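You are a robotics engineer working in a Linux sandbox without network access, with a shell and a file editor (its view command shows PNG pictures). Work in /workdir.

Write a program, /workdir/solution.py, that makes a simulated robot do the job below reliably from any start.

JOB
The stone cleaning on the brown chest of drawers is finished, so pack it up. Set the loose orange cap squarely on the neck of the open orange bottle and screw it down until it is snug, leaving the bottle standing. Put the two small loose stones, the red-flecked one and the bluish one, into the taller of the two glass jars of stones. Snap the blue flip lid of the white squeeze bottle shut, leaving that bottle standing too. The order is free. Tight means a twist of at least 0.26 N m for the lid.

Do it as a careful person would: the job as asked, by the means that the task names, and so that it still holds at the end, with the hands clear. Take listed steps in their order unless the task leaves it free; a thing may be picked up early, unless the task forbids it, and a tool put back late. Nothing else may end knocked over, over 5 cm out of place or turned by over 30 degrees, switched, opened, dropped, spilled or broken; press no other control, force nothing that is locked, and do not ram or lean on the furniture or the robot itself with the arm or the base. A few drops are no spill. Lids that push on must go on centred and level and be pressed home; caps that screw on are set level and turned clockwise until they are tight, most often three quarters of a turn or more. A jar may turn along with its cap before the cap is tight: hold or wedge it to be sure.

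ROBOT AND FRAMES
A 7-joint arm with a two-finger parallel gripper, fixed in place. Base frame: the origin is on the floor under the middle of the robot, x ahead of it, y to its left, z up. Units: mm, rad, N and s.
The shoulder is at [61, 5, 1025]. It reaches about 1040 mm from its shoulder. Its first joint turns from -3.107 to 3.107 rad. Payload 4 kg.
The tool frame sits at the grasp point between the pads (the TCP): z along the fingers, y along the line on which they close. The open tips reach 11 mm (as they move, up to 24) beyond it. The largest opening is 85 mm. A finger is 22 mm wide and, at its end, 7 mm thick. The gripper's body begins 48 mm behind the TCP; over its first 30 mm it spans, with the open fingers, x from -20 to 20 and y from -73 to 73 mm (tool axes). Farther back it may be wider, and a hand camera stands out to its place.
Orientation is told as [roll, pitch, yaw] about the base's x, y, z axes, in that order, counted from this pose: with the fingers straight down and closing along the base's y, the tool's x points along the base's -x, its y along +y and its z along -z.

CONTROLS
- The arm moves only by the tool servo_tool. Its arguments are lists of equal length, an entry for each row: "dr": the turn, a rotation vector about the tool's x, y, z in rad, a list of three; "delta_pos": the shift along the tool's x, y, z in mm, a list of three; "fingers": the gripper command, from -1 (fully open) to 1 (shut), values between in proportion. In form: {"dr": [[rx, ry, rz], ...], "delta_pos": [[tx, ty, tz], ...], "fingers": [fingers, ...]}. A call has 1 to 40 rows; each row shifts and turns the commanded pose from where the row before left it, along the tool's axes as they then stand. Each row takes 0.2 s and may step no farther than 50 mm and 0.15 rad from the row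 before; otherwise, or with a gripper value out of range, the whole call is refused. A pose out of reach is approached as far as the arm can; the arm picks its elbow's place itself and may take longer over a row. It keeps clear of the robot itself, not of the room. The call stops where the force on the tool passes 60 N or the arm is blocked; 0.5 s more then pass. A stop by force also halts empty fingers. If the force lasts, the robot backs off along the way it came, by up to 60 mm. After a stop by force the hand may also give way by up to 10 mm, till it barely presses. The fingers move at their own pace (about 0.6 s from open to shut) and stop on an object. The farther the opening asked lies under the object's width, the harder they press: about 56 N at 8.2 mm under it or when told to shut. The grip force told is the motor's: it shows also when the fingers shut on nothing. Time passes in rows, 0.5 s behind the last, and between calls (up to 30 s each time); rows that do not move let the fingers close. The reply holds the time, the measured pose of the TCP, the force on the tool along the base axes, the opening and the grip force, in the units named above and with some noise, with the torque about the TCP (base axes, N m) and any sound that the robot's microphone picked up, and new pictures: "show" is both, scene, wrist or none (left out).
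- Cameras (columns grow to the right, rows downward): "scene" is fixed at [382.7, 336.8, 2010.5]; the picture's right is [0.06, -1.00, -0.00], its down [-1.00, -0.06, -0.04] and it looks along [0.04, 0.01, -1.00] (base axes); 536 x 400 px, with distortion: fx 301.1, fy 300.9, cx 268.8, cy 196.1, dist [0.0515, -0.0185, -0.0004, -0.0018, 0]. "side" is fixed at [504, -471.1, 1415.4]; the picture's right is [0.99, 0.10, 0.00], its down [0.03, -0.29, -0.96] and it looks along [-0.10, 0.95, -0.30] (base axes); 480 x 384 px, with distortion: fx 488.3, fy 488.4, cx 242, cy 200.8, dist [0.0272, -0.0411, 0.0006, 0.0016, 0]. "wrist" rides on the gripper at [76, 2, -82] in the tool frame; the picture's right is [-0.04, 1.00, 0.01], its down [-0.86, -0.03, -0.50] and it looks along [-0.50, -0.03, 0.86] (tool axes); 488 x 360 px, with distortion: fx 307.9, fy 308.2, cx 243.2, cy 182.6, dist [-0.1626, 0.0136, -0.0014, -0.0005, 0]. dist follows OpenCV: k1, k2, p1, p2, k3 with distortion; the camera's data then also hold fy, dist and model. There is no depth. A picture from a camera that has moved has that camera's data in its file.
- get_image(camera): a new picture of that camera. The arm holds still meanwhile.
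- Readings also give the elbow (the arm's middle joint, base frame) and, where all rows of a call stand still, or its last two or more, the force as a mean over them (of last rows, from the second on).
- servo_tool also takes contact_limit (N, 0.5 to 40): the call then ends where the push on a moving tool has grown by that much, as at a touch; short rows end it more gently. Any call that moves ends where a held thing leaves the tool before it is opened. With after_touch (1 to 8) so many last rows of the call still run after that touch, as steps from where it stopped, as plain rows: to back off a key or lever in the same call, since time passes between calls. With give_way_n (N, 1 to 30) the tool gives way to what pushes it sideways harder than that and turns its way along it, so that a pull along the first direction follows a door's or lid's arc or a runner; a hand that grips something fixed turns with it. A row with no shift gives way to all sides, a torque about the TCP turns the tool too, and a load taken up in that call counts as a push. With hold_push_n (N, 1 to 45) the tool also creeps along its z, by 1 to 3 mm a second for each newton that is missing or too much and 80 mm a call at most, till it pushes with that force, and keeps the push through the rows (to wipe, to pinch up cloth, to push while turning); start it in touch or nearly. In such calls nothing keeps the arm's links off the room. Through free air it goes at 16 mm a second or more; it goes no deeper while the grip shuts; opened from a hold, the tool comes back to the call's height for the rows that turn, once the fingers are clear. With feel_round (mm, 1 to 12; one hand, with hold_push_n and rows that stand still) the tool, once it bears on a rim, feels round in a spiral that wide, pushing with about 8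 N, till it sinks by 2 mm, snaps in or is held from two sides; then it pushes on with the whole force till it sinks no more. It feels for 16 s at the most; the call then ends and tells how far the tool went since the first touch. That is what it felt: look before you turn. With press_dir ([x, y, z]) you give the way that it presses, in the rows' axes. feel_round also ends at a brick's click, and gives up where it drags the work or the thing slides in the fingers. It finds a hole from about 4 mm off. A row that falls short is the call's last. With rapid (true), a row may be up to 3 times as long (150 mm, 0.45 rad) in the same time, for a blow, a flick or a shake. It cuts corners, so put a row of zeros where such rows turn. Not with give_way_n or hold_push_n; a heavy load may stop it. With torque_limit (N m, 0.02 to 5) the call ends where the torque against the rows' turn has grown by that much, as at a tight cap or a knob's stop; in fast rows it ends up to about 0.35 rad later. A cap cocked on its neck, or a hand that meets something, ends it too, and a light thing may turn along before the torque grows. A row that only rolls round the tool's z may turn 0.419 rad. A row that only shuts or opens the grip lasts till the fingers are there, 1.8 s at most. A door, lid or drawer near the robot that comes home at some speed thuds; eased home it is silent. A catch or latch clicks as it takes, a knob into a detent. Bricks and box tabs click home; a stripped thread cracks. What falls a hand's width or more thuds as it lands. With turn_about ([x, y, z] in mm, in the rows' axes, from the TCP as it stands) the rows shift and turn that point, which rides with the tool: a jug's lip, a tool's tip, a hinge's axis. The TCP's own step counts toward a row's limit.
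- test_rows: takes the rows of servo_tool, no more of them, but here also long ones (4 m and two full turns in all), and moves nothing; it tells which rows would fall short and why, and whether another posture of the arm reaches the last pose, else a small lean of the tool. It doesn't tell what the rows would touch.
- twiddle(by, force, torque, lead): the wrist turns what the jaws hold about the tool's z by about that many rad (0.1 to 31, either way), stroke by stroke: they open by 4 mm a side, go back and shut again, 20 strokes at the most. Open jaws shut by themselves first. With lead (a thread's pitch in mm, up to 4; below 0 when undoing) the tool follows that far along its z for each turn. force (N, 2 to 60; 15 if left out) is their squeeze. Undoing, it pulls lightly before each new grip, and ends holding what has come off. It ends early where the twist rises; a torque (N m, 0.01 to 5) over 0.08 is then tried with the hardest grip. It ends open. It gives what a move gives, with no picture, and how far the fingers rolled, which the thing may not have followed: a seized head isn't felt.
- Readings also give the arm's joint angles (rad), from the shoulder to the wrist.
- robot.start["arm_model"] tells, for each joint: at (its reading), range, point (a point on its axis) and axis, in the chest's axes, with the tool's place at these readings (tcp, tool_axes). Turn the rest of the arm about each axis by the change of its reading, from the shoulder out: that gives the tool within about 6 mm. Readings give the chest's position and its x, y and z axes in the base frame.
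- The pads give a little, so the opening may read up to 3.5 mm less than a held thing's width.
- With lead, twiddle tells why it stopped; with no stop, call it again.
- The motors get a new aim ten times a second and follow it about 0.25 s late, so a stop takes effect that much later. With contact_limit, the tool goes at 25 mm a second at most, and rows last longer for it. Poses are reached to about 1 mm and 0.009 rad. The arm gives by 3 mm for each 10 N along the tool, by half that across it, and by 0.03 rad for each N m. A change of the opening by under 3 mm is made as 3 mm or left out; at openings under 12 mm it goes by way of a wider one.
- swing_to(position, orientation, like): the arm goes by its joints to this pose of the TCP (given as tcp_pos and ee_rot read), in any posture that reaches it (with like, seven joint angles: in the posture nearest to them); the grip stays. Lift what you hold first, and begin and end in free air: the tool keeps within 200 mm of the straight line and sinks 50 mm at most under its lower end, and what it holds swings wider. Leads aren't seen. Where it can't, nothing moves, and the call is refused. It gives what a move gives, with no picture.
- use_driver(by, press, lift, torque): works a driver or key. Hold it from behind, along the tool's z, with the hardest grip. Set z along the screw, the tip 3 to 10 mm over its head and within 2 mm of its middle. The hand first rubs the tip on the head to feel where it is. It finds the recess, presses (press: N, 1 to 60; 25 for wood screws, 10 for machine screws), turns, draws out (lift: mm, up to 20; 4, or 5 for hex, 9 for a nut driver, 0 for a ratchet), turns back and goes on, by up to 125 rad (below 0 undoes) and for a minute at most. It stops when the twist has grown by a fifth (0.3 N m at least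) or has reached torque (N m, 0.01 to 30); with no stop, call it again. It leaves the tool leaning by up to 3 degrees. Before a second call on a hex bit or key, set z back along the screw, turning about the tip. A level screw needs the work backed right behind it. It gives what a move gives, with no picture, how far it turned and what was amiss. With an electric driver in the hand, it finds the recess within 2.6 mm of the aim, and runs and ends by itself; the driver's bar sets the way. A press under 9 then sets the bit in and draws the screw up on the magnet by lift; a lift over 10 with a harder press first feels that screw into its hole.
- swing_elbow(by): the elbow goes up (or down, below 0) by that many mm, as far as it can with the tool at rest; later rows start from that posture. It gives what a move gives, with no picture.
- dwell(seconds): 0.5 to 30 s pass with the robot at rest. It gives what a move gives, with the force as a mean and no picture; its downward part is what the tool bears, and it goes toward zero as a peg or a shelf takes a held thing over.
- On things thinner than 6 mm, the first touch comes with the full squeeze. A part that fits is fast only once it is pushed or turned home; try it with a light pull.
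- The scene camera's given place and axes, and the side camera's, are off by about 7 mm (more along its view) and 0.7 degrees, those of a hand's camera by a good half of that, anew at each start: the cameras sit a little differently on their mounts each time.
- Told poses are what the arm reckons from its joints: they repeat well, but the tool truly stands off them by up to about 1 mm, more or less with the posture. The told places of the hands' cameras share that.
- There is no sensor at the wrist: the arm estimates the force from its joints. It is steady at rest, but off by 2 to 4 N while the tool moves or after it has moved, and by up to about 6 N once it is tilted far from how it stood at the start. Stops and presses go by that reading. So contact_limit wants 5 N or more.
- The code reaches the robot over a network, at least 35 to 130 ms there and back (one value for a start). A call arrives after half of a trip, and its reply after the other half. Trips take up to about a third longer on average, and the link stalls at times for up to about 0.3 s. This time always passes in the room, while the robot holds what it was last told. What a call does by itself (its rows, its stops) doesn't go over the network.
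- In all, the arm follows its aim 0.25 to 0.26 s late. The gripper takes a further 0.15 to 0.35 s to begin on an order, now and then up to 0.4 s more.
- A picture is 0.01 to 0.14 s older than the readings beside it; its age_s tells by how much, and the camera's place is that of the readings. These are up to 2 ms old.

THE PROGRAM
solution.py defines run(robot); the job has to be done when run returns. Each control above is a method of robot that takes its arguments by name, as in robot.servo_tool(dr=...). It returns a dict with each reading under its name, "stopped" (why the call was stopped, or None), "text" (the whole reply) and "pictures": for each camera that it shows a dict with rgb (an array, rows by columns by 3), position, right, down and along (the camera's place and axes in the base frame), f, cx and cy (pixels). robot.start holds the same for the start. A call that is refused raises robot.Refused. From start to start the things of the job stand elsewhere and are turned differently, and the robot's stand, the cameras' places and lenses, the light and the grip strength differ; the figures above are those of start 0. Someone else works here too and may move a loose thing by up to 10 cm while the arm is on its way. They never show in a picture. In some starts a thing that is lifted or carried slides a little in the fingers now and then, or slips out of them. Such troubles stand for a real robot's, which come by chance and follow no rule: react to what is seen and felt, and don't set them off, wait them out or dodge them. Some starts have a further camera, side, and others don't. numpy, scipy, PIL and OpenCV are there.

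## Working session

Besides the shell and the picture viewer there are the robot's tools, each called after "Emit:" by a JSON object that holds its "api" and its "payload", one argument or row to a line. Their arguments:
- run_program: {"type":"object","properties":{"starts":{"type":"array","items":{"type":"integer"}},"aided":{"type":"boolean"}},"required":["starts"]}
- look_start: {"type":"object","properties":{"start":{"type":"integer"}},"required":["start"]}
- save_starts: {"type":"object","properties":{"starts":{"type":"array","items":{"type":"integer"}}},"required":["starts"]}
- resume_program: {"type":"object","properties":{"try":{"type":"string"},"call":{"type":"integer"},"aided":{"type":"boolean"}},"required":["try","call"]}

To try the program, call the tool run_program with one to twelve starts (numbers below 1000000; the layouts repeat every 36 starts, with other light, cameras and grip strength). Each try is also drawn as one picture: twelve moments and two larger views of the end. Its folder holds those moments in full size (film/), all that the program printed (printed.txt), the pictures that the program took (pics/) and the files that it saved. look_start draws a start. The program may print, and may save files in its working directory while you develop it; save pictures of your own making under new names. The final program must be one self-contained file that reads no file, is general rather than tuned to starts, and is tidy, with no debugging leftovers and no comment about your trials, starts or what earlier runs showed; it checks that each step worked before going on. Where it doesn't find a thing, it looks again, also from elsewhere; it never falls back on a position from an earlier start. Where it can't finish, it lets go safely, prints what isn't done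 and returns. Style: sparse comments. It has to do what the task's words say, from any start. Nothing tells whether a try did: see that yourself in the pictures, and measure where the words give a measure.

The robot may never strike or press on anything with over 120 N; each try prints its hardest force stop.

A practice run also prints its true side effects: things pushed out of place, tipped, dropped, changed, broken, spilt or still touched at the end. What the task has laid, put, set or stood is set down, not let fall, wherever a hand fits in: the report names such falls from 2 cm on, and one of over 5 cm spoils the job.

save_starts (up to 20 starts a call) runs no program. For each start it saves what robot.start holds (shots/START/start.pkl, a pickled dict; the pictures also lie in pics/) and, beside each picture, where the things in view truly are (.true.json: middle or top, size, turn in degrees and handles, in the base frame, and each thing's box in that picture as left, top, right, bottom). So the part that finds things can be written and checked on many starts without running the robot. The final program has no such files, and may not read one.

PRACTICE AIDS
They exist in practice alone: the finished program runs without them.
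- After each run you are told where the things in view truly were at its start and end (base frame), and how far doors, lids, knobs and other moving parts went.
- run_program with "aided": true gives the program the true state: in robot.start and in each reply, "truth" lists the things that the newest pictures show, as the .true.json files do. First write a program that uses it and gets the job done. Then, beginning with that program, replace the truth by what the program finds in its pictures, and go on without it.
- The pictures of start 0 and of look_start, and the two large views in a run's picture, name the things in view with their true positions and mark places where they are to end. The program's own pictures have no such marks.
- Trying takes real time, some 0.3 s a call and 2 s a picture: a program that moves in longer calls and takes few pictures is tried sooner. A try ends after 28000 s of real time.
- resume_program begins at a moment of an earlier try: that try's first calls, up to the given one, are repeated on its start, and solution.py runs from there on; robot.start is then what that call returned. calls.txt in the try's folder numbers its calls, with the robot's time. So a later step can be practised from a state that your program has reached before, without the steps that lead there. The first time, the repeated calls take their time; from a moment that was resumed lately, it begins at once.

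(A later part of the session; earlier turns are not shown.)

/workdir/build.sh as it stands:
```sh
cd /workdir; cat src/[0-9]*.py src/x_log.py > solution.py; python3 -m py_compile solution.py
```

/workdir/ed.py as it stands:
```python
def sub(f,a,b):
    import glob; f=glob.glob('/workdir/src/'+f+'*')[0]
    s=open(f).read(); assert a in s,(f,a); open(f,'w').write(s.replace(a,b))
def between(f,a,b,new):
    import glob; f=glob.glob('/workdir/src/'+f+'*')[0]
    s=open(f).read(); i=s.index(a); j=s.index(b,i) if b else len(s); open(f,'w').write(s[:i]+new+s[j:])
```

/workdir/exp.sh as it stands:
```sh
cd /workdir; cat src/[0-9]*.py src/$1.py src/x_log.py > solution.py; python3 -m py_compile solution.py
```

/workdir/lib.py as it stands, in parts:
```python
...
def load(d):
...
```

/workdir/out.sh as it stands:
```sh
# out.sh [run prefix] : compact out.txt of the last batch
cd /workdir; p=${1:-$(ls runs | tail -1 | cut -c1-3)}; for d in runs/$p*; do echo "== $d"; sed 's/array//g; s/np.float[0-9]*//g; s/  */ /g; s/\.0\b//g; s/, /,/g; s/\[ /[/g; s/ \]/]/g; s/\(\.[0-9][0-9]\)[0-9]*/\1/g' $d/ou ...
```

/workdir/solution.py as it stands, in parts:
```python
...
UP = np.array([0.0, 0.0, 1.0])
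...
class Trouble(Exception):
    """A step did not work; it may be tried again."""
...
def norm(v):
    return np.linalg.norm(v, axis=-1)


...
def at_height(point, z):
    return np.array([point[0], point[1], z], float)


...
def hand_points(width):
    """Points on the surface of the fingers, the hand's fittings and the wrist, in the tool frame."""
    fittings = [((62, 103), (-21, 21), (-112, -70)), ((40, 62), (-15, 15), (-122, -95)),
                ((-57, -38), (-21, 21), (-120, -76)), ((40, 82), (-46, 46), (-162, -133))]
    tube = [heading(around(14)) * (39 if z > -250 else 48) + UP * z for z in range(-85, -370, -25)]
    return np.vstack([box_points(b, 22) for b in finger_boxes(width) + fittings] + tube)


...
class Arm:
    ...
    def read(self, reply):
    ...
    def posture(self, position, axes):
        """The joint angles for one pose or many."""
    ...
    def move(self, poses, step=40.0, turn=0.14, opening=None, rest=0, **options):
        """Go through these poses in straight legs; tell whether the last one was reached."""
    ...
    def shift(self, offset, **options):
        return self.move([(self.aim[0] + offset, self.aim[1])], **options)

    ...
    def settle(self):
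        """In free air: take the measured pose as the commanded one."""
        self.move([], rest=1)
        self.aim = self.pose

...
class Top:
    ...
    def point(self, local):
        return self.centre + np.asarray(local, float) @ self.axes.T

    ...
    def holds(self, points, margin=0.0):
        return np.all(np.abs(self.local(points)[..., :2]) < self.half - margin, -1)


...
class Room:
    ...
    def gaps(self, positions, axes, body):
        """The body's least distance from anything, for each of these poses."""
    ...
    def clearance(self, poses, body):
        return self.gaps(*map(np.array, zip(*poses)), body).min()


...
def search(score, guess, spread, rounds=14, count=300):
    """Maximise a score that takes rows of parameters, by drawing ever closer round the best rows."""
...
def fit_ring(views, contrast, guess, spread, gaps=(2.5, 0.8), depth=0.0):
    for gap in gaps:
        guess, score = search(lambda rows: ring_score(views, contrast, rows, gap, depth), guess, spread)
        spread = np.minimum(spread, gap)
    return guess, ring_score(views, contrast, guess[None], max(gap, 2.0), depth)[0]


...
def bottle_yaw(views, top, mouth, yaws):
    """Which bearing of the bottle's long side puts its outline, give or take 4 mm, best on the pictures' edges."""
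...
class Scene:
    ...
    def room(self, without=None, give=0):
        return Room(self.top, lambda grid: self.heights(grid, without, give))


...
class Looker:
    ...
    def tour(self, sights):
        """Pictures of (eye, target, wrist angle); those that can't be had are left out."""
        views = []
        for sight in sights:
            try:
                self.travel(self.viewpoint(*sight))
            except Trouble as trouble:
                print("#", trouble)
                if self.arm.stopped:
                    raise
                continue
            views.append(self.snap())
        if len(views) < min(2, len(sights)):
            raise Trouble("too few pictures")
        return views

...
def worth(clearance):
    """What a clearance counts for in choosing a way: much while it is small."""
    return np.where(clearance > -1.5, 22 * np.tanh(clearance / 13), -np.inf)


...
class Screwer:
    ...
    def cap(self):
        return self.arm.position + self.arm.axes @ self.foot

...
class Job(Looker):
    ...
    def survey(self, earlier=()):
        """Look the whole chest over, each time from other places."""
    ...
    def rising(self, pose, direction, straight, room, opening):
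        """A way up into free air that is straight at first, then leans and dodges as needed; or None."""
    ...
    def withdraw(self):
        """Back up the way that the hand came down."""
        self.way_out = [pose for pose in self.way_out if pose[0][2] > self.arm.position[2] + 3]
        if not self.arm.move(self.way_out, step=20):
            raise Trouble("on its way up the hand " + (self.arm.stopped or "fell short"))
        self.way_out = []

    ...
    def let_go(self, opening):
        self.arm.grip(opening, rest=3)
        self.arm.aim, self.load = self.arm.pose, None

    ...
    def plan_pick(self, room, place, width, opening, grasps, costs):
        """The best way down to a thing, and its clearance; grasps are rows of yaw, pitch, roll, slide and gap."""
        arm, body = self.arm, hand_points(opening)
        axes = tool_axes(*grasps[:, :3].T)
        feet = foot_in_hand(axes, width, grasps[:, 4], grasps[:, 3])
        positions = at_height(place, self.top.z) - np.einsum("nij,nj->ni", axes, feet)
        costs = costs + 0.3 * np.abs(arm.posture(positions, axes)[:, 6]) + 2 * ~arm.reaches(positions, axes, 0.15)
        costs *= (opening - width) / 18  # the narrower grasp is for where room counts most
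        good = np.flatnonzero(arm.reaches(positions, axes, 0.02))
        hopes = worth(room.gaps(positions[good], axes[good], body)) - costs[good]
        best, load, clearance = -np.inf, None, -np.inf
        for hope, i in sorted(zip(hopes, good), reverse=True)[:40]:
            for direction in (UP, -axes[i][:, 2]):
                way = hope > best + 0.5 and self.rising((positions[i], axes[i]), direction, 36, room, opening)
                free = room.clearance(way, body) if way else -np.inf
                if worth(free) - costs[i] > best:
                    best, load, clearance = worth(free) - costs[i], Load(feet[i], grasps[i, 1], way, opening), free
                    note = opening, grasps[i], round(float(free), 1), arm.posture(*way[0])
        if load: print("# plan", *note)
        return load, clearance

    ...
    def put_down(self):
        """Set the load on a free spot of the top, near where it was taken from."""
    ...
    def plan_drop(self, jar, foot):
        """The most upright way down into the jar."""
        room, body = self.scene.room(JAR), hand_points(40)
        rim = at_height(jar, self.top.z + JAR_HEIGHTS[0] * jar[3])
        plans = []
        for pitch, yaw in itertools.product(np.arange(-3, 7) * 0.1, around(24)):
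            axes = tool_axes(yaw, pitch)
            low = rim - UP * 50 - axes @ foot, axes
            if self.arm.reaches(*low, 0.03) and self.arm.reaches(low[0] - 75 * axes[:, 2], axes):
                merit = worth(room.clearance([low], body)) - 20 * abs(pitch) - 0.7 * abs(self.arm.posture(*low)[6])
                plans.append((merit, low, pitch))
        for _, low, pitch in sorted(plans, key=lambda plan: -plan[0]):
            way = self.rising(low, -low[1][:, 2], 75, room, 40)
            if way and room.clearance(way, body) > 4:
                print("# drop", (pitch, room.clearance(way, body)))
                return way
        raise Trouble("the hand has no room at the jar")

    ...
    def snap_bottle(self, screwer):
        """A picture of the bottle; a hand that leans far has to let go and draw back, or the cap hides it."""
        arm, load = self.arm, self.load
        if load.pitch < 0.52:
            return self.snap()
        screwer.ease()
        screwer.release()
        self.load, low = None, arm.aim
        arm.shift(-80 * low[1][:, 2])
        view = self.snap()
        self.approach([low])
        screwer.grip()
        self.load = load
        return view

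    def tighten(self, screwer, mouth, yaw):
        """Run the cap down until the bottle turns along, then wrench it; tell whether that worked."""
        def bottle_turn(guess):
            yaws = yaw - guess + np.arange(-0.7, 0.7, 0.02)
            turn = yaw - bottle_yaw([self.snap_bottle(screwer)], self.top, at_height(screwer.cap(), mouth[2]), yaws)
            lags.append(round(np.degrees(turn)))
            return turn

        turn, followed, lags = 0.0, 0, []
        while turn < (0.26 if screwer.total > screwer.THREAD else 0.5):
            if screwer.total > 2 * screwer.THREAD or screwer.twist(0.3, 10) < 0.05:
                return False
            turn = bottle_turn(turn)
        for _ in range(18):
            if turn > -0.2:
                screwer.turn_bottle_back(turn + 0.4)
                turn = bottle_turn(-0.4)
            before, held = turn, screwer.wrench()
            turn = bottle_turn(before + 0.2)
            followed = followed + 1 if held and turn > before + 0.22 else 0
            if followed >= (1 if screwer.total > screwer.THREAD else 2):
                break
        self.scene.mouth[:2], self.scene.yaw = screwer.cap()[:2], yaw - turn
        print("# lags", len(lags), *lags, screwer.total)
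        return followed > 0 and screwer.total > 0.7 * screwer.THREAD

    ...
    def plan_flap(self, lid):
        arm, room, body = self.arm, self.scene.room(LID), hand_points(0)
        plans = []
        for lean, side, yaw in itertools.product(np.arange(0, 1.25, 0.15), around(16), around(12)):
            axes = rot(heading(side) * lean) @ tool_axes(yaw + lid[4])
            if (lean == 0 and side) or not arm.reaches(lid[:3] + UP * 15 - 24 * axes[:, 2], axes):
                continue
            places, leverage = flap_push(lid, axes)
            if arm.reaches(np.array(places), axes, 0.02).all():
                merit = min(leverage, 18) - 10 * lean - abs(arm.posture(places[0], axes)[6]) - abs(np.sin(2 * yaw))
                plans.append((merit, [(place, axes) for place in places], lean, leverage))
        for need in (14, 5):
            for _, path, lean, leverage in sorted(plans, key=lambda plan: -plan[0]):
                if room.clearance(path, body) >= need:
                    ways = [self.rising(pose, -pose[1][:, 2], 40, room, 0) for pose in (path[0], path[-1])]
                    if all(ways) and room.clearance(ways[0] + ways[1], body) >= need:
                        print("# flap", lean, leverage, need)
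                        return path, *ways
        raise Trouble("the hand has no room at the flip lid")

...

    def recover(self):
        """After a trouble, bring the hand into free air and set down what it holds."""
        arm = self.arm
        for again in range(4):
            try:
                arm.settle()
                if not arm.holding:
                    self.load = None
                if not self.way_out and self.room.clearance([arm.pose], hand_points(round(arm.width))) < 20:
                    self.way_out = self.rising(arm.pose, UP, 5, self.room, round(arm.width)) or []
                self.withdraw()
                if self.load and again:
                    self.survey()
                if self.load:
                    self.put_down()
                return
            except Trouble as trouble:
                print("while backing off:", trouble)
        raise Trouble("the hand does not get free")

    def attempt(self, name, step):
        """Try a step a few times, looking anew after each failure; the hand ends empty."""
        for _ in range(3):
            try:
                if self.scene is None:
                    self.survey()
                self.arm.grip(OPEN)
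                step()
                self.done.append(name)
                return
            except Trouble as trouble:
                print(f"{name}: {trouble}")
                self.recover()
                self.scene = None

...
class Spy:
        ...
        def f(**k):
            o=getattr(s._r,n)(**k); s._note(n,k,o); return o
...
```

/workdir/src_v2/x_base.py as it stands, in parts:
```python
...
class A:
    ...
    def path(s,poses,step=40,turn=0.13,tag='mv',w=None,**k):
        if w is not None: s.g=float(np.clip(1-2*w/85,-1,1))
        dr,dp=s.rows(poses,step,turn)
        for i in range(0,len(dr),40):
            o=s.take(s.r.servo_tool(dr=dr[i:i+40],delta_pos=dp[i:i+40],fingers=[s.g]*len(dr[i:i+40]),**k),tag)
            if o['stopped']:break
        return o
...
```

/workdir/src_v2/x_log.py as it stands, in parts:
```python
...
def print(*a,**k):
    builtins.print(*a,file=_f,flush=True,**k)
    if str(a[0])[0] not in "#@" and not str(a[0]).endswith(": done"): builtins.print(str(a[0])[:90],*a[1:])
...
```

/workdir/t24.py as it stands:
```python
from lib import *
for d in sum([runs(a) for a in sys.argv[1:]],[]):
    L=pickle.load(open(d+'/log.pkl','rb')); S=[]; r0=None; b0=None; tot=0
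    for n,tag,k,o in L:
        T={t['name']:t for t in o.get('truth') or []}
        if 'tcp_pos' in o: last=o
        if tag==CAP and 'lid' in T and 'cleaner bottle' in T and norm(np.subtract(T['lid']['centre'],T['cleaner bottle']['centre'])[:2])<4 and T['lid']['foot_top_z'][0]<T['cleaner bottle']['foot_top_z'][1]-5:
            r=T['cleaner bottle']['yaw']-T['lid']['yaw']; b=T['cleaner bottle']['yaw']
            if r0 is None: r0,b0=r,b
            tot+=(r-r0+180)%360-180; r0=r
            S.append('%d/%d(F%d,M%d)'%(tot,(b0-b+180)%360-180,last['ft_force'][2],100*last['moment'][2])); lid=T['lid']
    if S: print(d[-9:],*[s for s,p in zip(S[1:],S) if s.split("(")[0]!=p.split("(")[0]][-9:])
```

Emit:
{"api": "run_program", "payload": {
  "starts": [51,49,44,50,55,78],
  "aided": true
}}

```text
start 51: the program ran to its end; ended at 443 s after 214 calls; force stops 0; side effects: none; picture: runs/026_start51/film.png
truly, at the start (base frame, mm): cleaner bottle middle [423.0, -36.0, 1007.0], turned -13.0 degrees; jasper stone middle [387.0, 79.0, 885.0], turned -64.0 degrees; tall jar middle [584.0, 137.0, 1000.0], turned 168.0 degrees; sodalite stone middle [771.0, 204.0, 884.0], turned -164.0 degrees; cream cleanser flip lid middle [500.0, -304.0, 1102.0], turned to 124.3 degrees (shut 0.0, open 150.0); field stone middle [566.0, -83.0, 983.0], turned 29.0 degrees; field stone middle [566.0, -81.0, 953.0], turned 162.0 degrees; short jar middle [567.0, -80.0, 965.0], turned 141.0 degrees; lid middle [463.0, -135.0, 886.0], turned 173.0 degrees; field stone middle [566.0, -78.0, 923.0], turned -19.0 degrees; field stone middle [586.0, 139.0, 1044.0], turned -70.0 degrees; field stone middle [580.0, 134.0, 1013.0], turned -35.0 degrees; cream cleanser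 middle [502.0, -268.0, 979.0], turned 176.0 degrees; field stone middle [568.0, -79.0, 893.0], turned 167.0 degrees; field stone middle [587.0, 137.0, 983.0], turned -122.0 degrees; field stone middle [578.0, 138.0, 953.0], turned 176.0 degrees
truly, at the end (base frame, mm): cleaner bottle middle [421.0, -34.0, 1007.0], turned -14.0 degrees; jasper stone middle [541.0, 115.0, 890.0], turned -64.0 degrees; tall jar middle [584.0, 137.0, 1000.0], turned 168.0 degrees; sodalite stone middle [589.0, 92.0, 890.0], turned 48.0 degrees; cream cleanser flip lid middle [503.0, -268.0, 1091.0], turned to -0.0 degrees (shut 0.0, open 150.0); lid middle [421.0, -34.0, 1132.0], turned 138.0 degrees; cream cleanser middle [502.0, -268.0, 979.0], turned 176.0 degrees; field stone middle [566.0, -83.0, 983.0], turned 29.0 degrees; field stone middle [566.0, -81.0, 953.0], turned 162.0 degrees; short jar middle [567.0, -80.0, 965.0], turned 141.0 degrees; baseball glove middle [550.0, -466.0, 961.0], turned 176.0 degrees; field stone middle [566.0, -78.0, 923.0], turned -19.0 degrees; field stone middle [568.0, -79.0, 893.0], turned 167.0 degrees; model car middle [675.0, -280.0, 886.0], turned 176.0 degrees; mounted sketch middle [737.0, -14.0, 1031.0], turned -100.0 degrees; field stone middle [587.0, 140.0, 1044.0], turned -71.0 degrees
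truly, parts that move: cream cleanser flip lid turns from 0 (shut) to 150 (open) degrees: 124.3 at the start, -0 to 124.3 on the way, -0 at the end; corner chest top drawer slides from 0 (shut) to 324 (open) mm: 0 at the start, 0 to 0 on the way, 0 at the end

start 49: the program ran to its end; ended at 438 s after 218 calls; force stops 0; side effects: none; picture: runs/026_start49/film.png
truly, at the start (base frame, mm): cleaner bottle middle [314.0, -204.0, 870.0], turned 19.0 degrees; jasper stone middle [346.0, 55.0, 763.0], turned -86.0 degrees; tall jar middle [465.0, -63.0, 864.0], turned -178.0 degrees; sodalite stone middle [573.0, 12.0, 762.0], turned -159.0 degrees; cream cleanser flip lid middle [421.0, -466.0, 956.0], turned to 113.1 degrees (shut 0.0, open 150.0); field stone middle [465.0, -332.0, 849.0], turned 15.0 degrees; cream cleanser middle [421.0, -437.0, 846.0], turned -179.0 degrees; field stone middle [466.0, -62.0, 902.0], turned -57.0 degrees; field stone middle [464.0, -330.0, 822.0], turned 148.0 degrees
truly, at the end (base frame, mm): cleaner bottle middle [313.0, -203.0, 870.0], turned 19.0 degrees; jasper stone middle [507.0, -64.0, 768.0], turned -114.0 degrees; tall jar middle [465.0, -63.0, 864.0], turned -178.0 degrees; sodalite stone middle [445.0, -98.0, 771.0], turned -146.0 degrees; cream cleanser flip lid middle [421.0, -437.0, 944.0], turned to -0.0 degrees (shut 0.0, open 150.0); cream cleanser middle [421.0, -437.0, 846.0], turned -179.0 degrees; field stone middle [465.0, -332.0, 849.0], turned 15.0 degrees; field stone middle [464.0, -330.0, 822.0], turned 148.0 degrees; short jar middle [466.0, -329.0, 833.0], turned 127.0 degrees; lid middle [313.0, -203.0, 979.0], turned 164.0 degrees; field stone middle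 [465.0, -327.0, 796.0], turned -33.0 degrees; baseball glove middle [477.0, -607.0, 827.0], turned -179.0 degrees; field stone middle [467.0, -329.0, 769.0], turned 153.0 degrees; model car middle [573.0, -437.0, 766.0], turned -179.0 degrees; mounted sketch middle [592.0, -220.0, 889.0], turned -78.0 degrees; field stone middle [464.0, -60.0, 902.0], turned -56.0 degrees
truly, parts that move: cream cleanser flip lid turns from 0 (shut) to 150 (open) degrees: 113.1 at the start, -0 to 113.1 on the way, -0 at the end; corner chest top drawer slides from 0 (shut) to 284 (open) mm: 0 at the start, 0 to 0 on the way, 0 at the end; piano key c eight slides from 0 (shut) to 9 (open) mm: -0 at the start, -0 to -0 on the way, -0 at the end; piano key b seven slides from 0 (shut) to 9 (open) mm: -0 at the start, -0 to -0 on the way, -0 at the end

start 44: the program ran to its end; ended at 445 s after 244 calls; force stops 0; side effects: none; picture: runs/026_start44/film.png
truly, at the start (base frame, mm): cleaner bottle middle [550.0, 304.0, 875.0], turned 158.0 degrees; jasper stone middle [352.0, 359.0, 766.0], turned -14.0 degrees; tall jar middle [482.0, 440.0, 868.0], turned -92.0 degrees; sodalite stone middle [467.0, 262.0, 766.0], turned 84.0 degrees; cream cleanser flip lid middle [874.0, 363.0, 976.0], turned to 104.6 degrees (shut 0.0, open 150.0); wooden urn middle [247.0, 378.0, 844.0], turned -112.0 degrees; sock rabbit middle [282.0, 526.0, 878.0], turned 21.0 degrees; field stone middle [480.0, 441.0, 907.0], turned 30.0 degrees; field stone middle [485.0, 437.0, 880.0], turned 66.0 degrees; field stone middle [482.0, 442.0, 853.0], turned -21.0 degrees
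truly, at the end (base frame, mm): cleaner bottle middle [557.0, 306.0, 875.0], turned 158.0 degrees; jasper stone middle [448.0, 466.0, 773.0], turned -117.0 degrees; tall jar middle [482.0, 440.0, 868.0], turned -92.0 degrees; sodalite stone middle [495.0, 402.0, 773.0], turned -159.0 degrees; cream cleanser flip lid middle [846.0, 365.0, 961.0], turned to -0.0 degrees (shut 0.0, open 150.0); cream cleanser middle [846.0, 365.0, 856.0], turned -94.0 degrees; lid middle [557.0, 306.0, 985.0], turned 153.0 degrees; field stone middle [670.0, 453.0, 854.0], turned 153.0 degrees; field stone middle [669.0, 451.0, 827.0], turned -74.0 degrees; short jar middle [668.0, 451.0, 837.0], turned -95.0 degrees; field stone middle [667.0, 450.0, 800.0], turned 105.0 degrees; mounted sketch middle [632.0, 561.0, 893.0], turned -7.0 degrees; field stone middle [666.0, 452.0, 773.0], turned -69.0 degrees; baseball glove middle [1021.0, 409.0, 828.0], turned -94.0 degrees; model car middle [856.0, 517.0, 768.0], turned -94.0 degrees; field stone middle [480.0, 441.0, 907.0], turned 29.0 degrees
truly, parts that move: cream cleanser flip lid turns from 0 (shut) to 150 (open) degrees: 104.6 at the start, -0 to 104.6 on the way, -0 at the end; corner chest top drawer slides from 0 (shut) to 287 (open) mm: 0 at the start, 0 to 0 on the way, 0 at the end

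start 50: the program ran to its end; ended at 417 s after 204 calls; force stops 0; side effects: none; picture: runs/026_start50/film.png
truly, at the start (base frame, mm): cleaner bottle middle [562.0, 262.0, 858.0], turned -111.0 degrees; jasper stone middle [375.0, 260.0, 752.0], turned 127.0 degrees; tall jar middle [479.0, 423.0, 852.0], turned -88.0 degrees; sodalite stone middle [413.0, 306.0, 752.0], turned 121.0 degrees; cream cleanser flip lid middle [863.0, 330.0, 957.0], turned to 133.0 degrees (shut 0.0, open 150.0)
truly, at the end (base frame, mm): cleaner bottle middle [564.0, 261.0, 858.0], turned -119.0 degrees; jasper stone middle [503.0, 454.0, 756.0], turned -56.0 degrees; tall jar middle [479.0, 424.0, 852.0], turned -88.0 degrees; sodalite stone middle [477.0, 425.0, 915.0], turned 180.0 degrees; cream cleanser flip lid middle [827.0, 334.0, 948.0], turned to -0.0 degrees (shut 0.0, open 150.0); cream cleanser middle [827.0, 334.0, 843.0], turned -96.0 degrees; field stone middle [677.0, 351.0, 837.0], turned 105.0 degrees; lid middle [564.0, 261.0, 966.0], turned -75.0 degrees; field stone middle [675.0, 350.0, 811.0], turned -122.0 degrees; short jar middle [675.0, 351.0, 821.0], turned -144.0 degrees; field stone middle [673.0, 351.0, 785.0], turned 56.0 degrees; field stone middle [674.0, 353.0, 759.0], turned -117.0 degrees; baseball glove middle [1000.0, 370.0, 812.0], turned -96.0 degrees; model car middle [845.0, 482.0, 757.0], turned -96.0 degrees; mounted sketch middle [584.0, 540.0, 886.0], turned -13.0 degrees; field stone middle [477.0, 425.0, 889.0], turned 33.0 degrees
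truly, parts that move: cream cleanser flip lid turns from 0 (shut) to 150 (open) degrees: 133 at the start, 0 to 133 on the way, -0 at the end; piano key c eight slides from 0 (shut) to 9 (open) mm: -0 at the start, -0 to -0 on the way, -0 at the end; piano key a sharp seven slides from 0 (shut) to 9 (open) mm: -0 at the start, -0 to -0 on the way, -0 at the end; corner chest top drawer slides from 0 (shut) to 280 (open) mm: 0 at the start, 0 to 0 on the way, 0 at the end

start 55: the program ran to its end; ended at 452 s after 220 calls; force stops 0; side effects: none; picture: runs/026_start55/film.png
truly, at the start (base frame, mm): cleaner bottle middle [289.0, 414.0, 970.0], turned -171.0 degrees; jasper stone middle [360.0, 594.0, 852.0], turned 148.0 degrees; tall jar middle [437.0, 454.0, 964.0], turned -162.0 degrees; sodalite stone middle [302.0, 532.0, 852.0], turned -33.0 degrees; cream cleanser flip lid middle [402.0, 38.0, 1056.0], turned to 146.0 degrees (shut 0.0, open 150.0); baseball glove middle [463.0, -110.0, 923.0], turned -180.0 degrees; cream cleanser middle [402.0, 77.0, 944.0], turned -180.0 degrees; model car middle [569.0, 78.0, 854.0], turned -180.0 degrees; field stone middle [445.0, 248.0, 947.0], turned 68.0 degrees; field stone middle [444.0, 249.0, 918.0], turned -159.0 degrees; short jar middle [444.0, 251.0, 930.0], turned 180.0 degrees; lid middle [299.0, 180.0, 854.0], turned 178.0 degrees; field stone middle [442.0, 252.0, 889.0], turned 20.0 degrees
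truly, at the end (base frame, mm): cleaner bottle middle [291.0, 415.0, 970.0], turned -171.0 degrees; jasper stone middle [462.0, 488.0, 858.0], turned 12.0 degrees; tall jar middle [438.0, 454.0, 964.0], turned -162.0 degrees; sodalite stone middle [427.0, 455.0, 1034.0], turned -95.0 degrees; cream cleanser flip lid middle [402.0, 77.0, 1052.0], turned to -0.0 degrees (shut 0.0, open 150.0); cream cleanser middle [402.0, 77.0, 944.0], turned -180.0 degrees; field stone middle [445.0, 248.0, 947.0], turned 68.0 degrees; field stone middle [444.0, 249.0, 918.0], turned -159.0 degrees; short jar middle [444.0, 251.0, 930.0], turned 180.0 degrees; field stone middle [442.0, 252.0, 889.0], turned 20.0 degrees; baseball glove middle [463.0, -110.0, 923.0], turned -180.0 degrees; lid middle [291.0, 415.0, 1091.0], turned 51.0 degrees; field stone middle [444.0, 252.0, 860.0], turned -154.0 degrees; model car middle [569.0, 78.0, 854.0], turned -180.0 degrees; mounted sketch middle [584.0, 357.0, 998.0], turned -102.0 degrees; field stone middle [429.0, 452.0, 1006.0], turned -42.0 degrees
truly, parts that move: cream cleanser flip lid turns from 0 (shut) to 150 (open) degrees: 146 at the start, -0 to 146 on the way, -0 at the end; corner chest top drawer slides from 0 (shut) to 313 (open) mm: 0 at the start, 0 to 0 on the way, 0 at the end

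start 78: the program ran to its end; ended at 428 s after 204 calls; force stops 0; side effects: none; picture: runs/026_start78/film.png
truly, at the start (base frame, mm): cleaner bottle middle [498.0, 279.0, 881.0], turned -125.0 degrees; jasper stone middle [370.0, 329.0, 773.0], turned 179.0 degrees; tall jar middle [401.0, 460.0, 875.0], turned -96.0 degrees; sodalite stone middle [258.0, 414.0, 773.0], turned 125.0 degrees; cream cleanser flip lid middle [802.0, 388.0, 995.0], turned to 102.6 degrees (shut 0.0, open 150.0); field stone middle [399.0, 461.0, 913.0], turned 26.0 degrees; field stone middle [403.0, 457.0, 887.0], turned 61.0 degrees; field stone middle [401.0, 463.0, 860.0], turned -26.0 degrees; field stone middle [401.0, 455.0, 833.0], turned -87.0 degrees; wooden urn middle [198.0, 340.0, 860.0], turned -134.0 degrees; field stone middle [606.0, 416.0, 860.0], turned 151.0 degrees; field stone middle [402.0, 459.0, 807.0], turned -100.0 degrees; sock rabbit middle [252.0, 500.0, 895.0], turned -42.0 degrees; field stone middle [606.0, 415.0, 833.0], turned -76.0 degrees; short jar middle [604.0, 415.0, 844.0], turned -98.0 degrees; field stone middle [402.0, 461.0, 780.0], turned 127.0 degrees
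truly, at the end (base frame, mm): cleaner bottle middle [497.0, 279.0, 881.0], turned -125.0 degrees; jasper stone middle [435.0, 437.0, 777.0], turned 55.0 degrees; tall jar middle [401.0, 460.0, 875.0], turned -96.0 degrees; sodalite stone middle [382.0, 495.0, 780.0], turned 176.0 degrees; cream cleanser flip lid middle [773.0, 389.0, 979.0], turned to -0.0 degrees (shut 0.0, open 150.0); cream cleanser middle [773.0, 389.0, 869.0], turned -91.0 degrees; field stone middle [606.0, 416.0, 860.0], turned 151.0 degrees; lid middle [497.0, 279.0, 991.0], turned -119.0 degrees; field stone middle [606.0, 415.0, 833.0], turned -76.0 degrees; short jar middle [604.0, 415.0, 844.0], turned -98.0 degrees; mounted sketch middle [554.0, 563.0, 917.0], turned 0.0 degrees; baseball glove middle [946.0, 439.0, 836.0], turned -91.0 degrees; model car middle [779.0, 541.0, 777.0], turned -91.0 degrees; field stone middle [400.0, 460.0, 913.0], turned 26.0 degrees; field stone middle [403.0, 458.0, 887.0], turned 61.0 degrees; field stone middle [401.0, 463.0, 860.0], turned -26.0 degrees
truly, parts that move: cream cleanser flip lid turns from 0 (shut) to 150 (open) degrees: 102.6 at the start, -0 to 102.6 on the way, -0 at the end; corner chest top drawer slides from 0 (shut) to 286 (open) mm: 0 at the start, 0 to 0 on the way, 0 at the end; piano key c eight slides from 0 (shut) to 10 (open) mm: -0 at the start, -0 to -0 on the way, -0 at the end; piano key b seven slides from 0 (shut) to 10 (open) mm: -0 at the start, -0 to -0 on the way, -0 at the end
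```

```bash
cd /workdir; python3 t24.py 026; sh out.sh 026 | grep -E "==|lags|tw |seat|width|press|thrust|rim|touch|slid" | tr '\n' ' ' | sed 's/==/\n==/g'
```

```text
6_start44 223/0(F9,M7) 240/0(F9,M-14) 257/0(F9,M-3) 270/4(F10,M8) 271/4(F11,M7) 270/22(F11,M-10) 271/-23(F-9,M0) 270/-6(F45,M12) 271/0(F0,M-2)
6_start49 242/3(F11,M-28) 243/3(F11,M-28) 260/3(F11,M-19) 270/10(F11,M-33) 270/27(F9,M-19) 270/-23(F-9,M-33) 270/-7(F50,M19) 270/0(F-7,M-41) 271/0(F-1,M-37)
6_start50 223/1(F11,M-14) 240/1(F11,M-22) 257/1(F10,M-13) 270/6(F10,M9) 270/23(F10,M0) 269/-22(F-8,M-21) 270/-6(F41,M8) 269/2(F54,M5) 270/8(F-6,M-7)
6_start51 257/0(F8,M-9) 270/4(F9,M5) 270/21(F12,M16) 270/-20(F-9,M-5) 270/-21(F-2,M8) 270/-5(F52,M33) 271/0(F-1,M6) 270/0(F-1,M5) 270/1(F0,M5)
6_start55 266/6(F10,M-4) 269/19(F10,M-5) 269/-28(F-8,M-5) 268/-28(F40,M-18) 269/-24(F0,M-11) 270/-24(F0,M-13) 270/-8(F33,M33) 269/-1(F2,M-4) 269/0(F0,M-15)
6_start78 257/0(F9,M0) 270/4(F10,M24) 270/21(F11,M25) 271/21(F12,M24) 270/22(F-8,M3) 270/-23(F-8,M-2) 271/-8(F51,M70) 271/-1(F1,M18) 270/0(F0,M3)

== runs/026_start44 # width 37.1 # slid -2.5 # seat [2.13 0.57] 16.90 15.83 # lags 19 -2 -3 -5 0 1 2 3 2 1 -2 0 3 2 3 -3 0 22 -29 2 5.39 # tw 47:-2 45:11 0:0 sunk 3.7 G 48.3 # touch -5.28 False # width 27.5 # rim 1.08 27.5 # touch -5.18 False # width 28 # rim 3.38 28 # press [0.7 0.3 -4.] [-0.14 -0.13 -20.] [-3.9 -0.4 14.7] click 
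== runs/026_start49 # width 37.2 # slid 2.75 # seat [0.42 1.02] 16.70 16.08 # lags 19 -2 -1 2 5 3 -1 -5 -5 -5 -2 -3 -2 2 0 3 7 28 -23 0 5.39 # tw 50:-14 50:19 -7:-41 sunk 1.9 G 48 # touch -1.53 True # width 26.9 # rim 2.09 26.9 # touch -0.72 True # width 29.6 # rim 1.30 29.6 # press [0. -0.3 -3.6] [-0.13 -0.1 -20.] [-0.1 1.9 25.] click 
== runs/026_start50 # width 36.8 # slid -0.25 # seat [0. 0.] 15.87 15 # lags 19 0 -1 0 0 -1 0 2 2 1 1 0 1 -5 -1 -2 6 23 -23 8 5.39 # tw 42:-19 41:8 54:5 -8:-6 sunk 2.1 G 88.4 # touch -4.67 False # width 29.3 # rim -3.01 28.4 # touch -4.77 True # width 26.7 # rim -2.91 26.4 # press [-0.2 0.3 -3.5] [0.35 -0.11 -8.] [-1.4 -2.5 5.2] click 
== runs/026_start51 # width 42.5 # slid -0.25 # seat [0. 0.] 17.71 15 # lags 19 -1 0 1 0 0 0 1 0 1 0 0 -1 -1 -2 0 3 18 -22 5 5.39 # tw 53:-19 52:33 -1:5 sunk 1.5 G 73 # touch -5.32 True # width 26.8 # rim 6.15 26.8 # touch -3.98 False # width 31.5 # rim 1.84 31.2 # press [-0.3 1.1 -3.7] [-0.37 -0.82 -28.] [-3.4 2.9 40.2] click 
== runs/026_start55 # width 41.2 # slid -2.5 # seat [0.78 0.78] 18.10 17.06 # lags 20 -1 -1 -1 0 0 1 2 2 3 3 3 0 0 2 5 8 24 -25 -25 -1 5.39 # tw 40:-18 40:-18 37:-10 33:32 3:5 sunk 2.6 G 41.9 # touch -5.03 False # width 26 # rim 0.95 26 # touch -5.02 False # width 29.5 # rim 2.07 29.5 # press [-0.1 0.9 -3.2] [-0.46 -0.65 -16.] [-2.4 0.8 27.] click 
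== runs/026_start78 # width 37.1 # slid 7.5 # seat [0. 0.] 16.40 15 # lags 19 -1 0 0 2 1 -1 -1 0 -2 1 -1 -3 -3 -2 0 3 22 -22 -1 5.39 # tw 51:20 51:70 1:16 sunk 3.3 G 84.2 # touch -3.64 True # width 24.1 # rim 4.21 24.1 # touch -2.90 True # width 25.5 # rim 15.66 25.5 # press [-0.1 0. -2.9] [0.07 0.47 -8.] [-2.4 1.4 5.7] click 
```

```bash
cd /workdir; cp -r src src_026; python3 - <<'E'
from ed import *
sub('60','''                    note = opening, grasps[i], round(float(free), 1), arm.posture(*way[0])
        if load: print("# plan", *note)
''','''        print("# plan", opening, load and load.pitch, clearance)
''')
sub('60','plans.append((merit, low, pitch))','plans.append((merit, low))')
sub('60','for _, low, pitch in sorted','for _, low in sorted')
sub('60','print("# drop", (pitch, room.clearance(way, body)))','print("# drop", low[1][2, 2], room.clearance(way, body))')
sub('60','''            turn = yaw - bottle_yaw([self.snap_bottle(screwer)], self.top, at_height(screwer.cap(), mouth[2]), yaws)
            lags.append(round(np.degrees(turn)))
            return turn
''','''            dev_lag(guess)
            return yaw - bottle_yaw([self.snap_bottle(screwer)], self.top, at_height(screwer.cap(), mouth[2]), yaws)
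''')
sub('60','turn, followed, lags = 0.0, 0, []','turn, followed = 0.0, 0')
sub('60','print("# lags", len(lags), *lags, screwer.total)','print("# lags", *LAGS, round(np.degrees(turn)), screwer.total)')
sub('60','plans.append((merit, [(place, axes) for place in places], lean, leverage))','plans.append((merit, [(place, axes) for place in places]))')
sub('60','for _, path, lean, leverage in sorted','for _, path in sorted')
sub('60','print("# flap", lean, leverage, need)','print("# flap", path[0][1][2, 2], need)')
open('src/x_log.py','a').write('''
LAGS=[]
def dev_lag(g): LAGS.append(round(np.degrees(g)))
''')
E
cat > final.sh <<'E'
cd /workdir; cat src/[0-9]*.py | grep -vE '^\s*(print\("#|dev_\w+\(|TAG\[0\])' > solution.py
E
sh final.sh; wc solution.py; python3 -m pyflakes solution.py 2>&1 | head; grep -nE 'dev_|TAG|print' solution.py; awk 'length>120' solution.py; cat src/30_calib.py
```

```text
 1645  9562 78140 solution.py
python3.13: No module named pyflakes
1611:                print("while backing off:", trouble)
1625:                print(f"{name}: {trouble}")
1643:        print("gave up:", trouble)
1645:        print(f"{name}: {'done' if name in job.done else 'NOT done'}")
        views = self.tour([(top.point([middle + along, back, 590]), top.point([0.5 * middle, 0, 0]), turn * np.sign(spin))
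                           for along, back, turn in ((-160, -60, 1.6), (0, -140, 0.5), (0, 20, -0.5), (160, -60, -1.6))])
        merits = worth(self.room.gaps(places, all_axes, np.vstack([body, load.outline]))) - 0.02 * norm(places - position)
# ---------------------------------------------------------------- the hand camera's true place

class Calibration:
    """Finds how the hand camera really sits, from features that its pictures share."""

    SPREAD = np.array([3.5, 3.5, 6.0, 0.006, 0.006, 0.006])

    def __init__(self):
        self.mount = np.zeros(6)
        self.views, self.features, self.pairs = [], [], []
        self.sift = cv2.SIFT_create(900, contrastThreshold=0.012, edgeThreshold=8, enable_precise_upscale=True)

    def add(self, view):
        grey = cv2.cvtColor(view.rgb, cv2.COLOR_RGB2GRAY)
        keys, codes = self.sift.detectAndCompute(grey, morph(view.usable, cv2.MORPH_ERODE, 4).astype(np.uint8))
        if len(keys) < 10:
            return
        rays = view.rays([key.pt for key in keys])
        for other, (other_rays, other_codes) in zip(self.views, self.features):
            if norm(other.eye - view.eye) < 25:
                continue
            matches = np.array([(a.queryIdx, a.trainIdx) for a, b in cv2.BFMatcher().knnMatch(codes, other_codes, 2)
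                                if a.distance < 0.8 * b.distance], int).reshape(-1, 2)
            a, b = rays[matches[:, 0]], other_rays[matches[:, 1]]
            good = np.abs(self.misses(view, other, a, b)) < 9
            if good.sum() >= 6:
                self.pairs.append((view, other, a[good], b[good]))
        self.views.append(view)
        self.features.append((rays, codes))

    @staticmethod
    def misses(first, second, a, b):
        """By about how many pixels matched rays pass each other."""
        base = unit(second.eye - first.eye)
        a, b = np.cross(a @ first.axes.T, base), np.cross(b @ second.axes.T, base)
        return first.focal[0] * (np.cross(a, b) @ base) / np.sqrt(norm(a) ** 2 + norm(b) ** 2 + 1e-6)

    def solve(self):
        def residuals(scaled):
            for view in self.views:
                view.correct(scaled * self.SPREAD)
            parts = [(self.misses(*pair), min(1, 40 / len(pair[2]))) for pair in self.pairs]
            return np.concatenate([np.sign(e) * np.sqrt(w * np.log1p((e / soft) ** 2)) for e, w in parts] + [scaled])

        scaled = self.mount / self.SPREAD
        for soft in (2.0, 0.5):
            scaled = optimize.least_squares(residuals, scaled, ftol=1e-5, max_nfev=25).x
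        self.mount = scaled * self.SPREAD
        for view in self.views:
            view.correct(self.mount)

    def cloud(self):
        """The matched features as points in space."""
        points = [np.zeros((0, 3))]
        for first, second, a, b in self.pairs:
            good = np.abs(self.misses(first, second, a, b)) < 1
            a, b = a[good] @ first.axes.T, b[good] @ second.axes.T
            across = np.cross(a, b)
            depth = np.sum(np.cross(second.eye - first.eye, b) * across, 1) / np.maximum(norm(across) ** 2, 1e-9)
            points.append((first.eye + a * depth[:, None])[(norm(across) > 0.15) & (depth > 0)])
        return np.vstack(points)


def top_height(views, top):
    """The level at which the wood grain of all pictures falls into one."""
    grains = []
    for view in views:
        colour = log_colour(view.rgb, 0.8)
        grain = colour[..., 2] - cv2.GaussianBlur(colour[..., 2], (0, 0), 3)
        grain /= np.sqrt(cv2.GaussianBlur(grain ** 2, (0, 0), 5)) + 0.005
        grains.append(grain * (view.usable & (colour[..., 0] > 0.12)))
    grid = top.grid((9.0, 2.5))

    def agreement(z):
        stack = np.array([view.sample(grain, grid + UP * (z - top.z)) for view, grain in zip(views, grains)])
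        return np.sum(stack.sum(0) ** 2) - np.sum(stack ** 2)

    z = max(top.z + np.arange(-150, 150, 4.0), key=agreement)
    return max(z + np.arange(-4, 4, 0.25), key=agreement)
```

```bash
cd /workdir; python3 - <<'E'
from ed import *
between('30','    def cloud','def top_height','\n')
sub('50','''        views = self.tour([(top.point([middle + along, back, 590]), top.point([0.5 * middle, 0, 0]), turn * np.sign(spin))
                           for along, back, turn in ((-160, -60, 1.6), (0, -140, 0.5), (0, 20, -0.5), (160, -60, -1.6))])
''','''        stops = (-160, -60, 1.6), (0, -140, 0.5), (0, 20, -0.5), (160, -60, -1.6)
        views = self.tour([(top.point([middle + along, back, 590]), top.point([0.5 * middle, 0, 0]),
                            turn * np.sign(spin)) for along, back, turn in stops])
''')
sub('60','''        merits = worth(self.room.gaps(places, all_axes, np.vstack([body, load.outline]))) - 0.02 * norm(places - position)
''','''        gaps = self.room.gaps(places, all_axes, np.vstack([body, load.outline]))
        merits = worth(gaps) - 0.02 * norm(places - position)
''')
between('60','    def recover','    def attempt','''    def recover(self):
        """After a trouble, bring the hand into free air and set down what it holds."""
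        arm = self.arm
        for _ in range(4):
            try:
                arm.settle()
                if not arm.holding:
                    self.load = None
                if not self.way_out and self.room.clearance([arm.pose], hand_points(round(arm.width))) < 20:
                    self.way_out = self.rising(arm.pose, UP, 5, self.room, round(arm.width)) or []
                self.withdraw()
                if self.load:
                    self.survey()
                    self.put_down()
                return
            except (Trouble, self.robot.Refused) as trouble:
                print("while backing off:", trouble)
        if self.load:
            above = arm.aim
            arm.shift((self.top.z - arm.position[2]) * UP, step=5, contact_limit=5)
            self.let_go(self.load.opening)
            arm.move([above], contact_limit=9)
        raise Trouble("the hand does not get free")

''')
sub('60','''            except Trouble as trouble:
                print(f"{name}: {trouble}")''','''            except (Trouble, self.robot.Refused) as trouble:
                print(f"{name}: {trouble}")''')
E
sh final.sh; cat > unused.py <<'E'
import ast,collections
src=open('solution.py').read(); t=ast.parse(src)
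loads=collections.Counter()
for n in ast.walk(t):
    if isinstance(n,ast.Name) and isinstance(n.ctx,ast.Load): loads[n.id]+=1
    if isinstance(n,ast.Attribute) and isinstance(n.ctx,ast.Load): loads[n.attr]+=1
    if isinstance(n,ast.Constant) and isinstance(n.value,str): loads[n.value]+=1
for n in ast.walk(t):
    if isinstance(n,(ast.FunctionDef,ast.ClassDef)) and not loads[n.name] and n.name not in('__init__','run'): print('def',n.name)
    if isinstance(n,ast.Attribute) and isinstance(n.ctx,ast.Store) and not loads[n.attr]: print('attr',n.attr,n.lineno)
    if isinstance(n,ast.FunctionDef):
        L={m.id for m in ast.walk(n) if isinstance(m,ast.Name) and isinstance(m.ctx,ast.Load)}
        S={m.id for m in ast.walk(n) if isinstance(m,ast.Name) and isinstance(m.ctx,ast.Store)}|{a.arg for a in n.args.args}
        u=S-L-{'_','self'}
        if u: print('local',n.name,u)
import builtins
D={m.id for m in ast.walk(t) if isinstance(m,ast.Name) and isinstance(m.ctx,ast.Store)}|{m.name for m in ast.walk(t) if isinstance(m,(ast.FunctionDef,ast.ClassDef,ast.alias,ast.ExceptHandler))}|{m.arg for m in ast.walk(t) if isinstance(m,ast.arg)}|set(dir(builtins))|{'np'}
print('undefined',{m.id for m in ast.walk(t) if isinstance(m,ast.Name)}-D)
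E
python3 unused.py; grep -n "^# plan" runs/023_start40/out.txt runs/024_start76/out.txt | head -8
```

```text
local fit_ring {'score'}
undefined set()
runs/023_start40/out.txt:13:# plan 59.947330952188956 [5.28 0.55 0.   0.   6.  ] 21.3 [ 1.05  0.66  0.    1.6   0.52  1.21 -2.32]
runs/023_start40/out.txt:27:# plan 52 [ 2.79 -0.4   0.    0.    4.  ] 26.7 [1.12 0.75 0.   1.34 0.46 1.06 1.45]
runs/023_start40/out.txt:38:# plan 52 [ 1.13  0.08 -0.1   0.    2.2 ] 0.3 [0.94 1.14 0.   0.43 0.08 1.47 0.18]
runs/023_start40/out.txt:39:# plan 43 [ 1.13  0.16 -0.15 -5.    1.3 ] 1.8 [0.96 1.04 0.   0.67 0.13 1.25 0.13]
runs/024_start76/out.txt:10:# plan 60.04930802245712 [5.24 0.5  0.   0.   6.  ] 21.4 [ 1.02  0.64  0.    1.6   0.47  1.19 -2.31]
runs/024_start76/out.txt:21:# plan 52 [ 2.36 -0.32  0.    0.    4.  ] 17.0 [1.07 0.84 0.   1.13 0.32 1.28 1.18]
runs/024_start76/out.txt:30:# plan 52 [ 1.13  0.08 -0.1   0.    2.2 ] 0.1 [0.95 1.14 0.   0.45 0.08 1.46 0.18]
runs/024_start76/out.txt:31:# plan 43 [ 1.22  0.08 -0.15  0.    1.3 ] 0.1 [0.97 1.1  0.   0.53 0.13 1.4  0.24]
```

```bash
cd /workdir; python3 - <<'E'
from ed import *
sub('40','guess, score = search(lambda rows: ring_score','guess, _ = search(lambda rows: ring_score')
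E
sh build.sh; sed -i 's/load.pitch < 0.52/load.pitch < 0.42/' solution.py; cat >> solution.py <<'E'

def once(f):
    c=[0]
    def g(*a):
        r=f(*a); c[0]+=1
        return r and c[0]>1
    return g
Job.sees_mouth=once(Job.sees_mouth); shows_stack=once(shows_stack)
E
```

```text
(no output)
```

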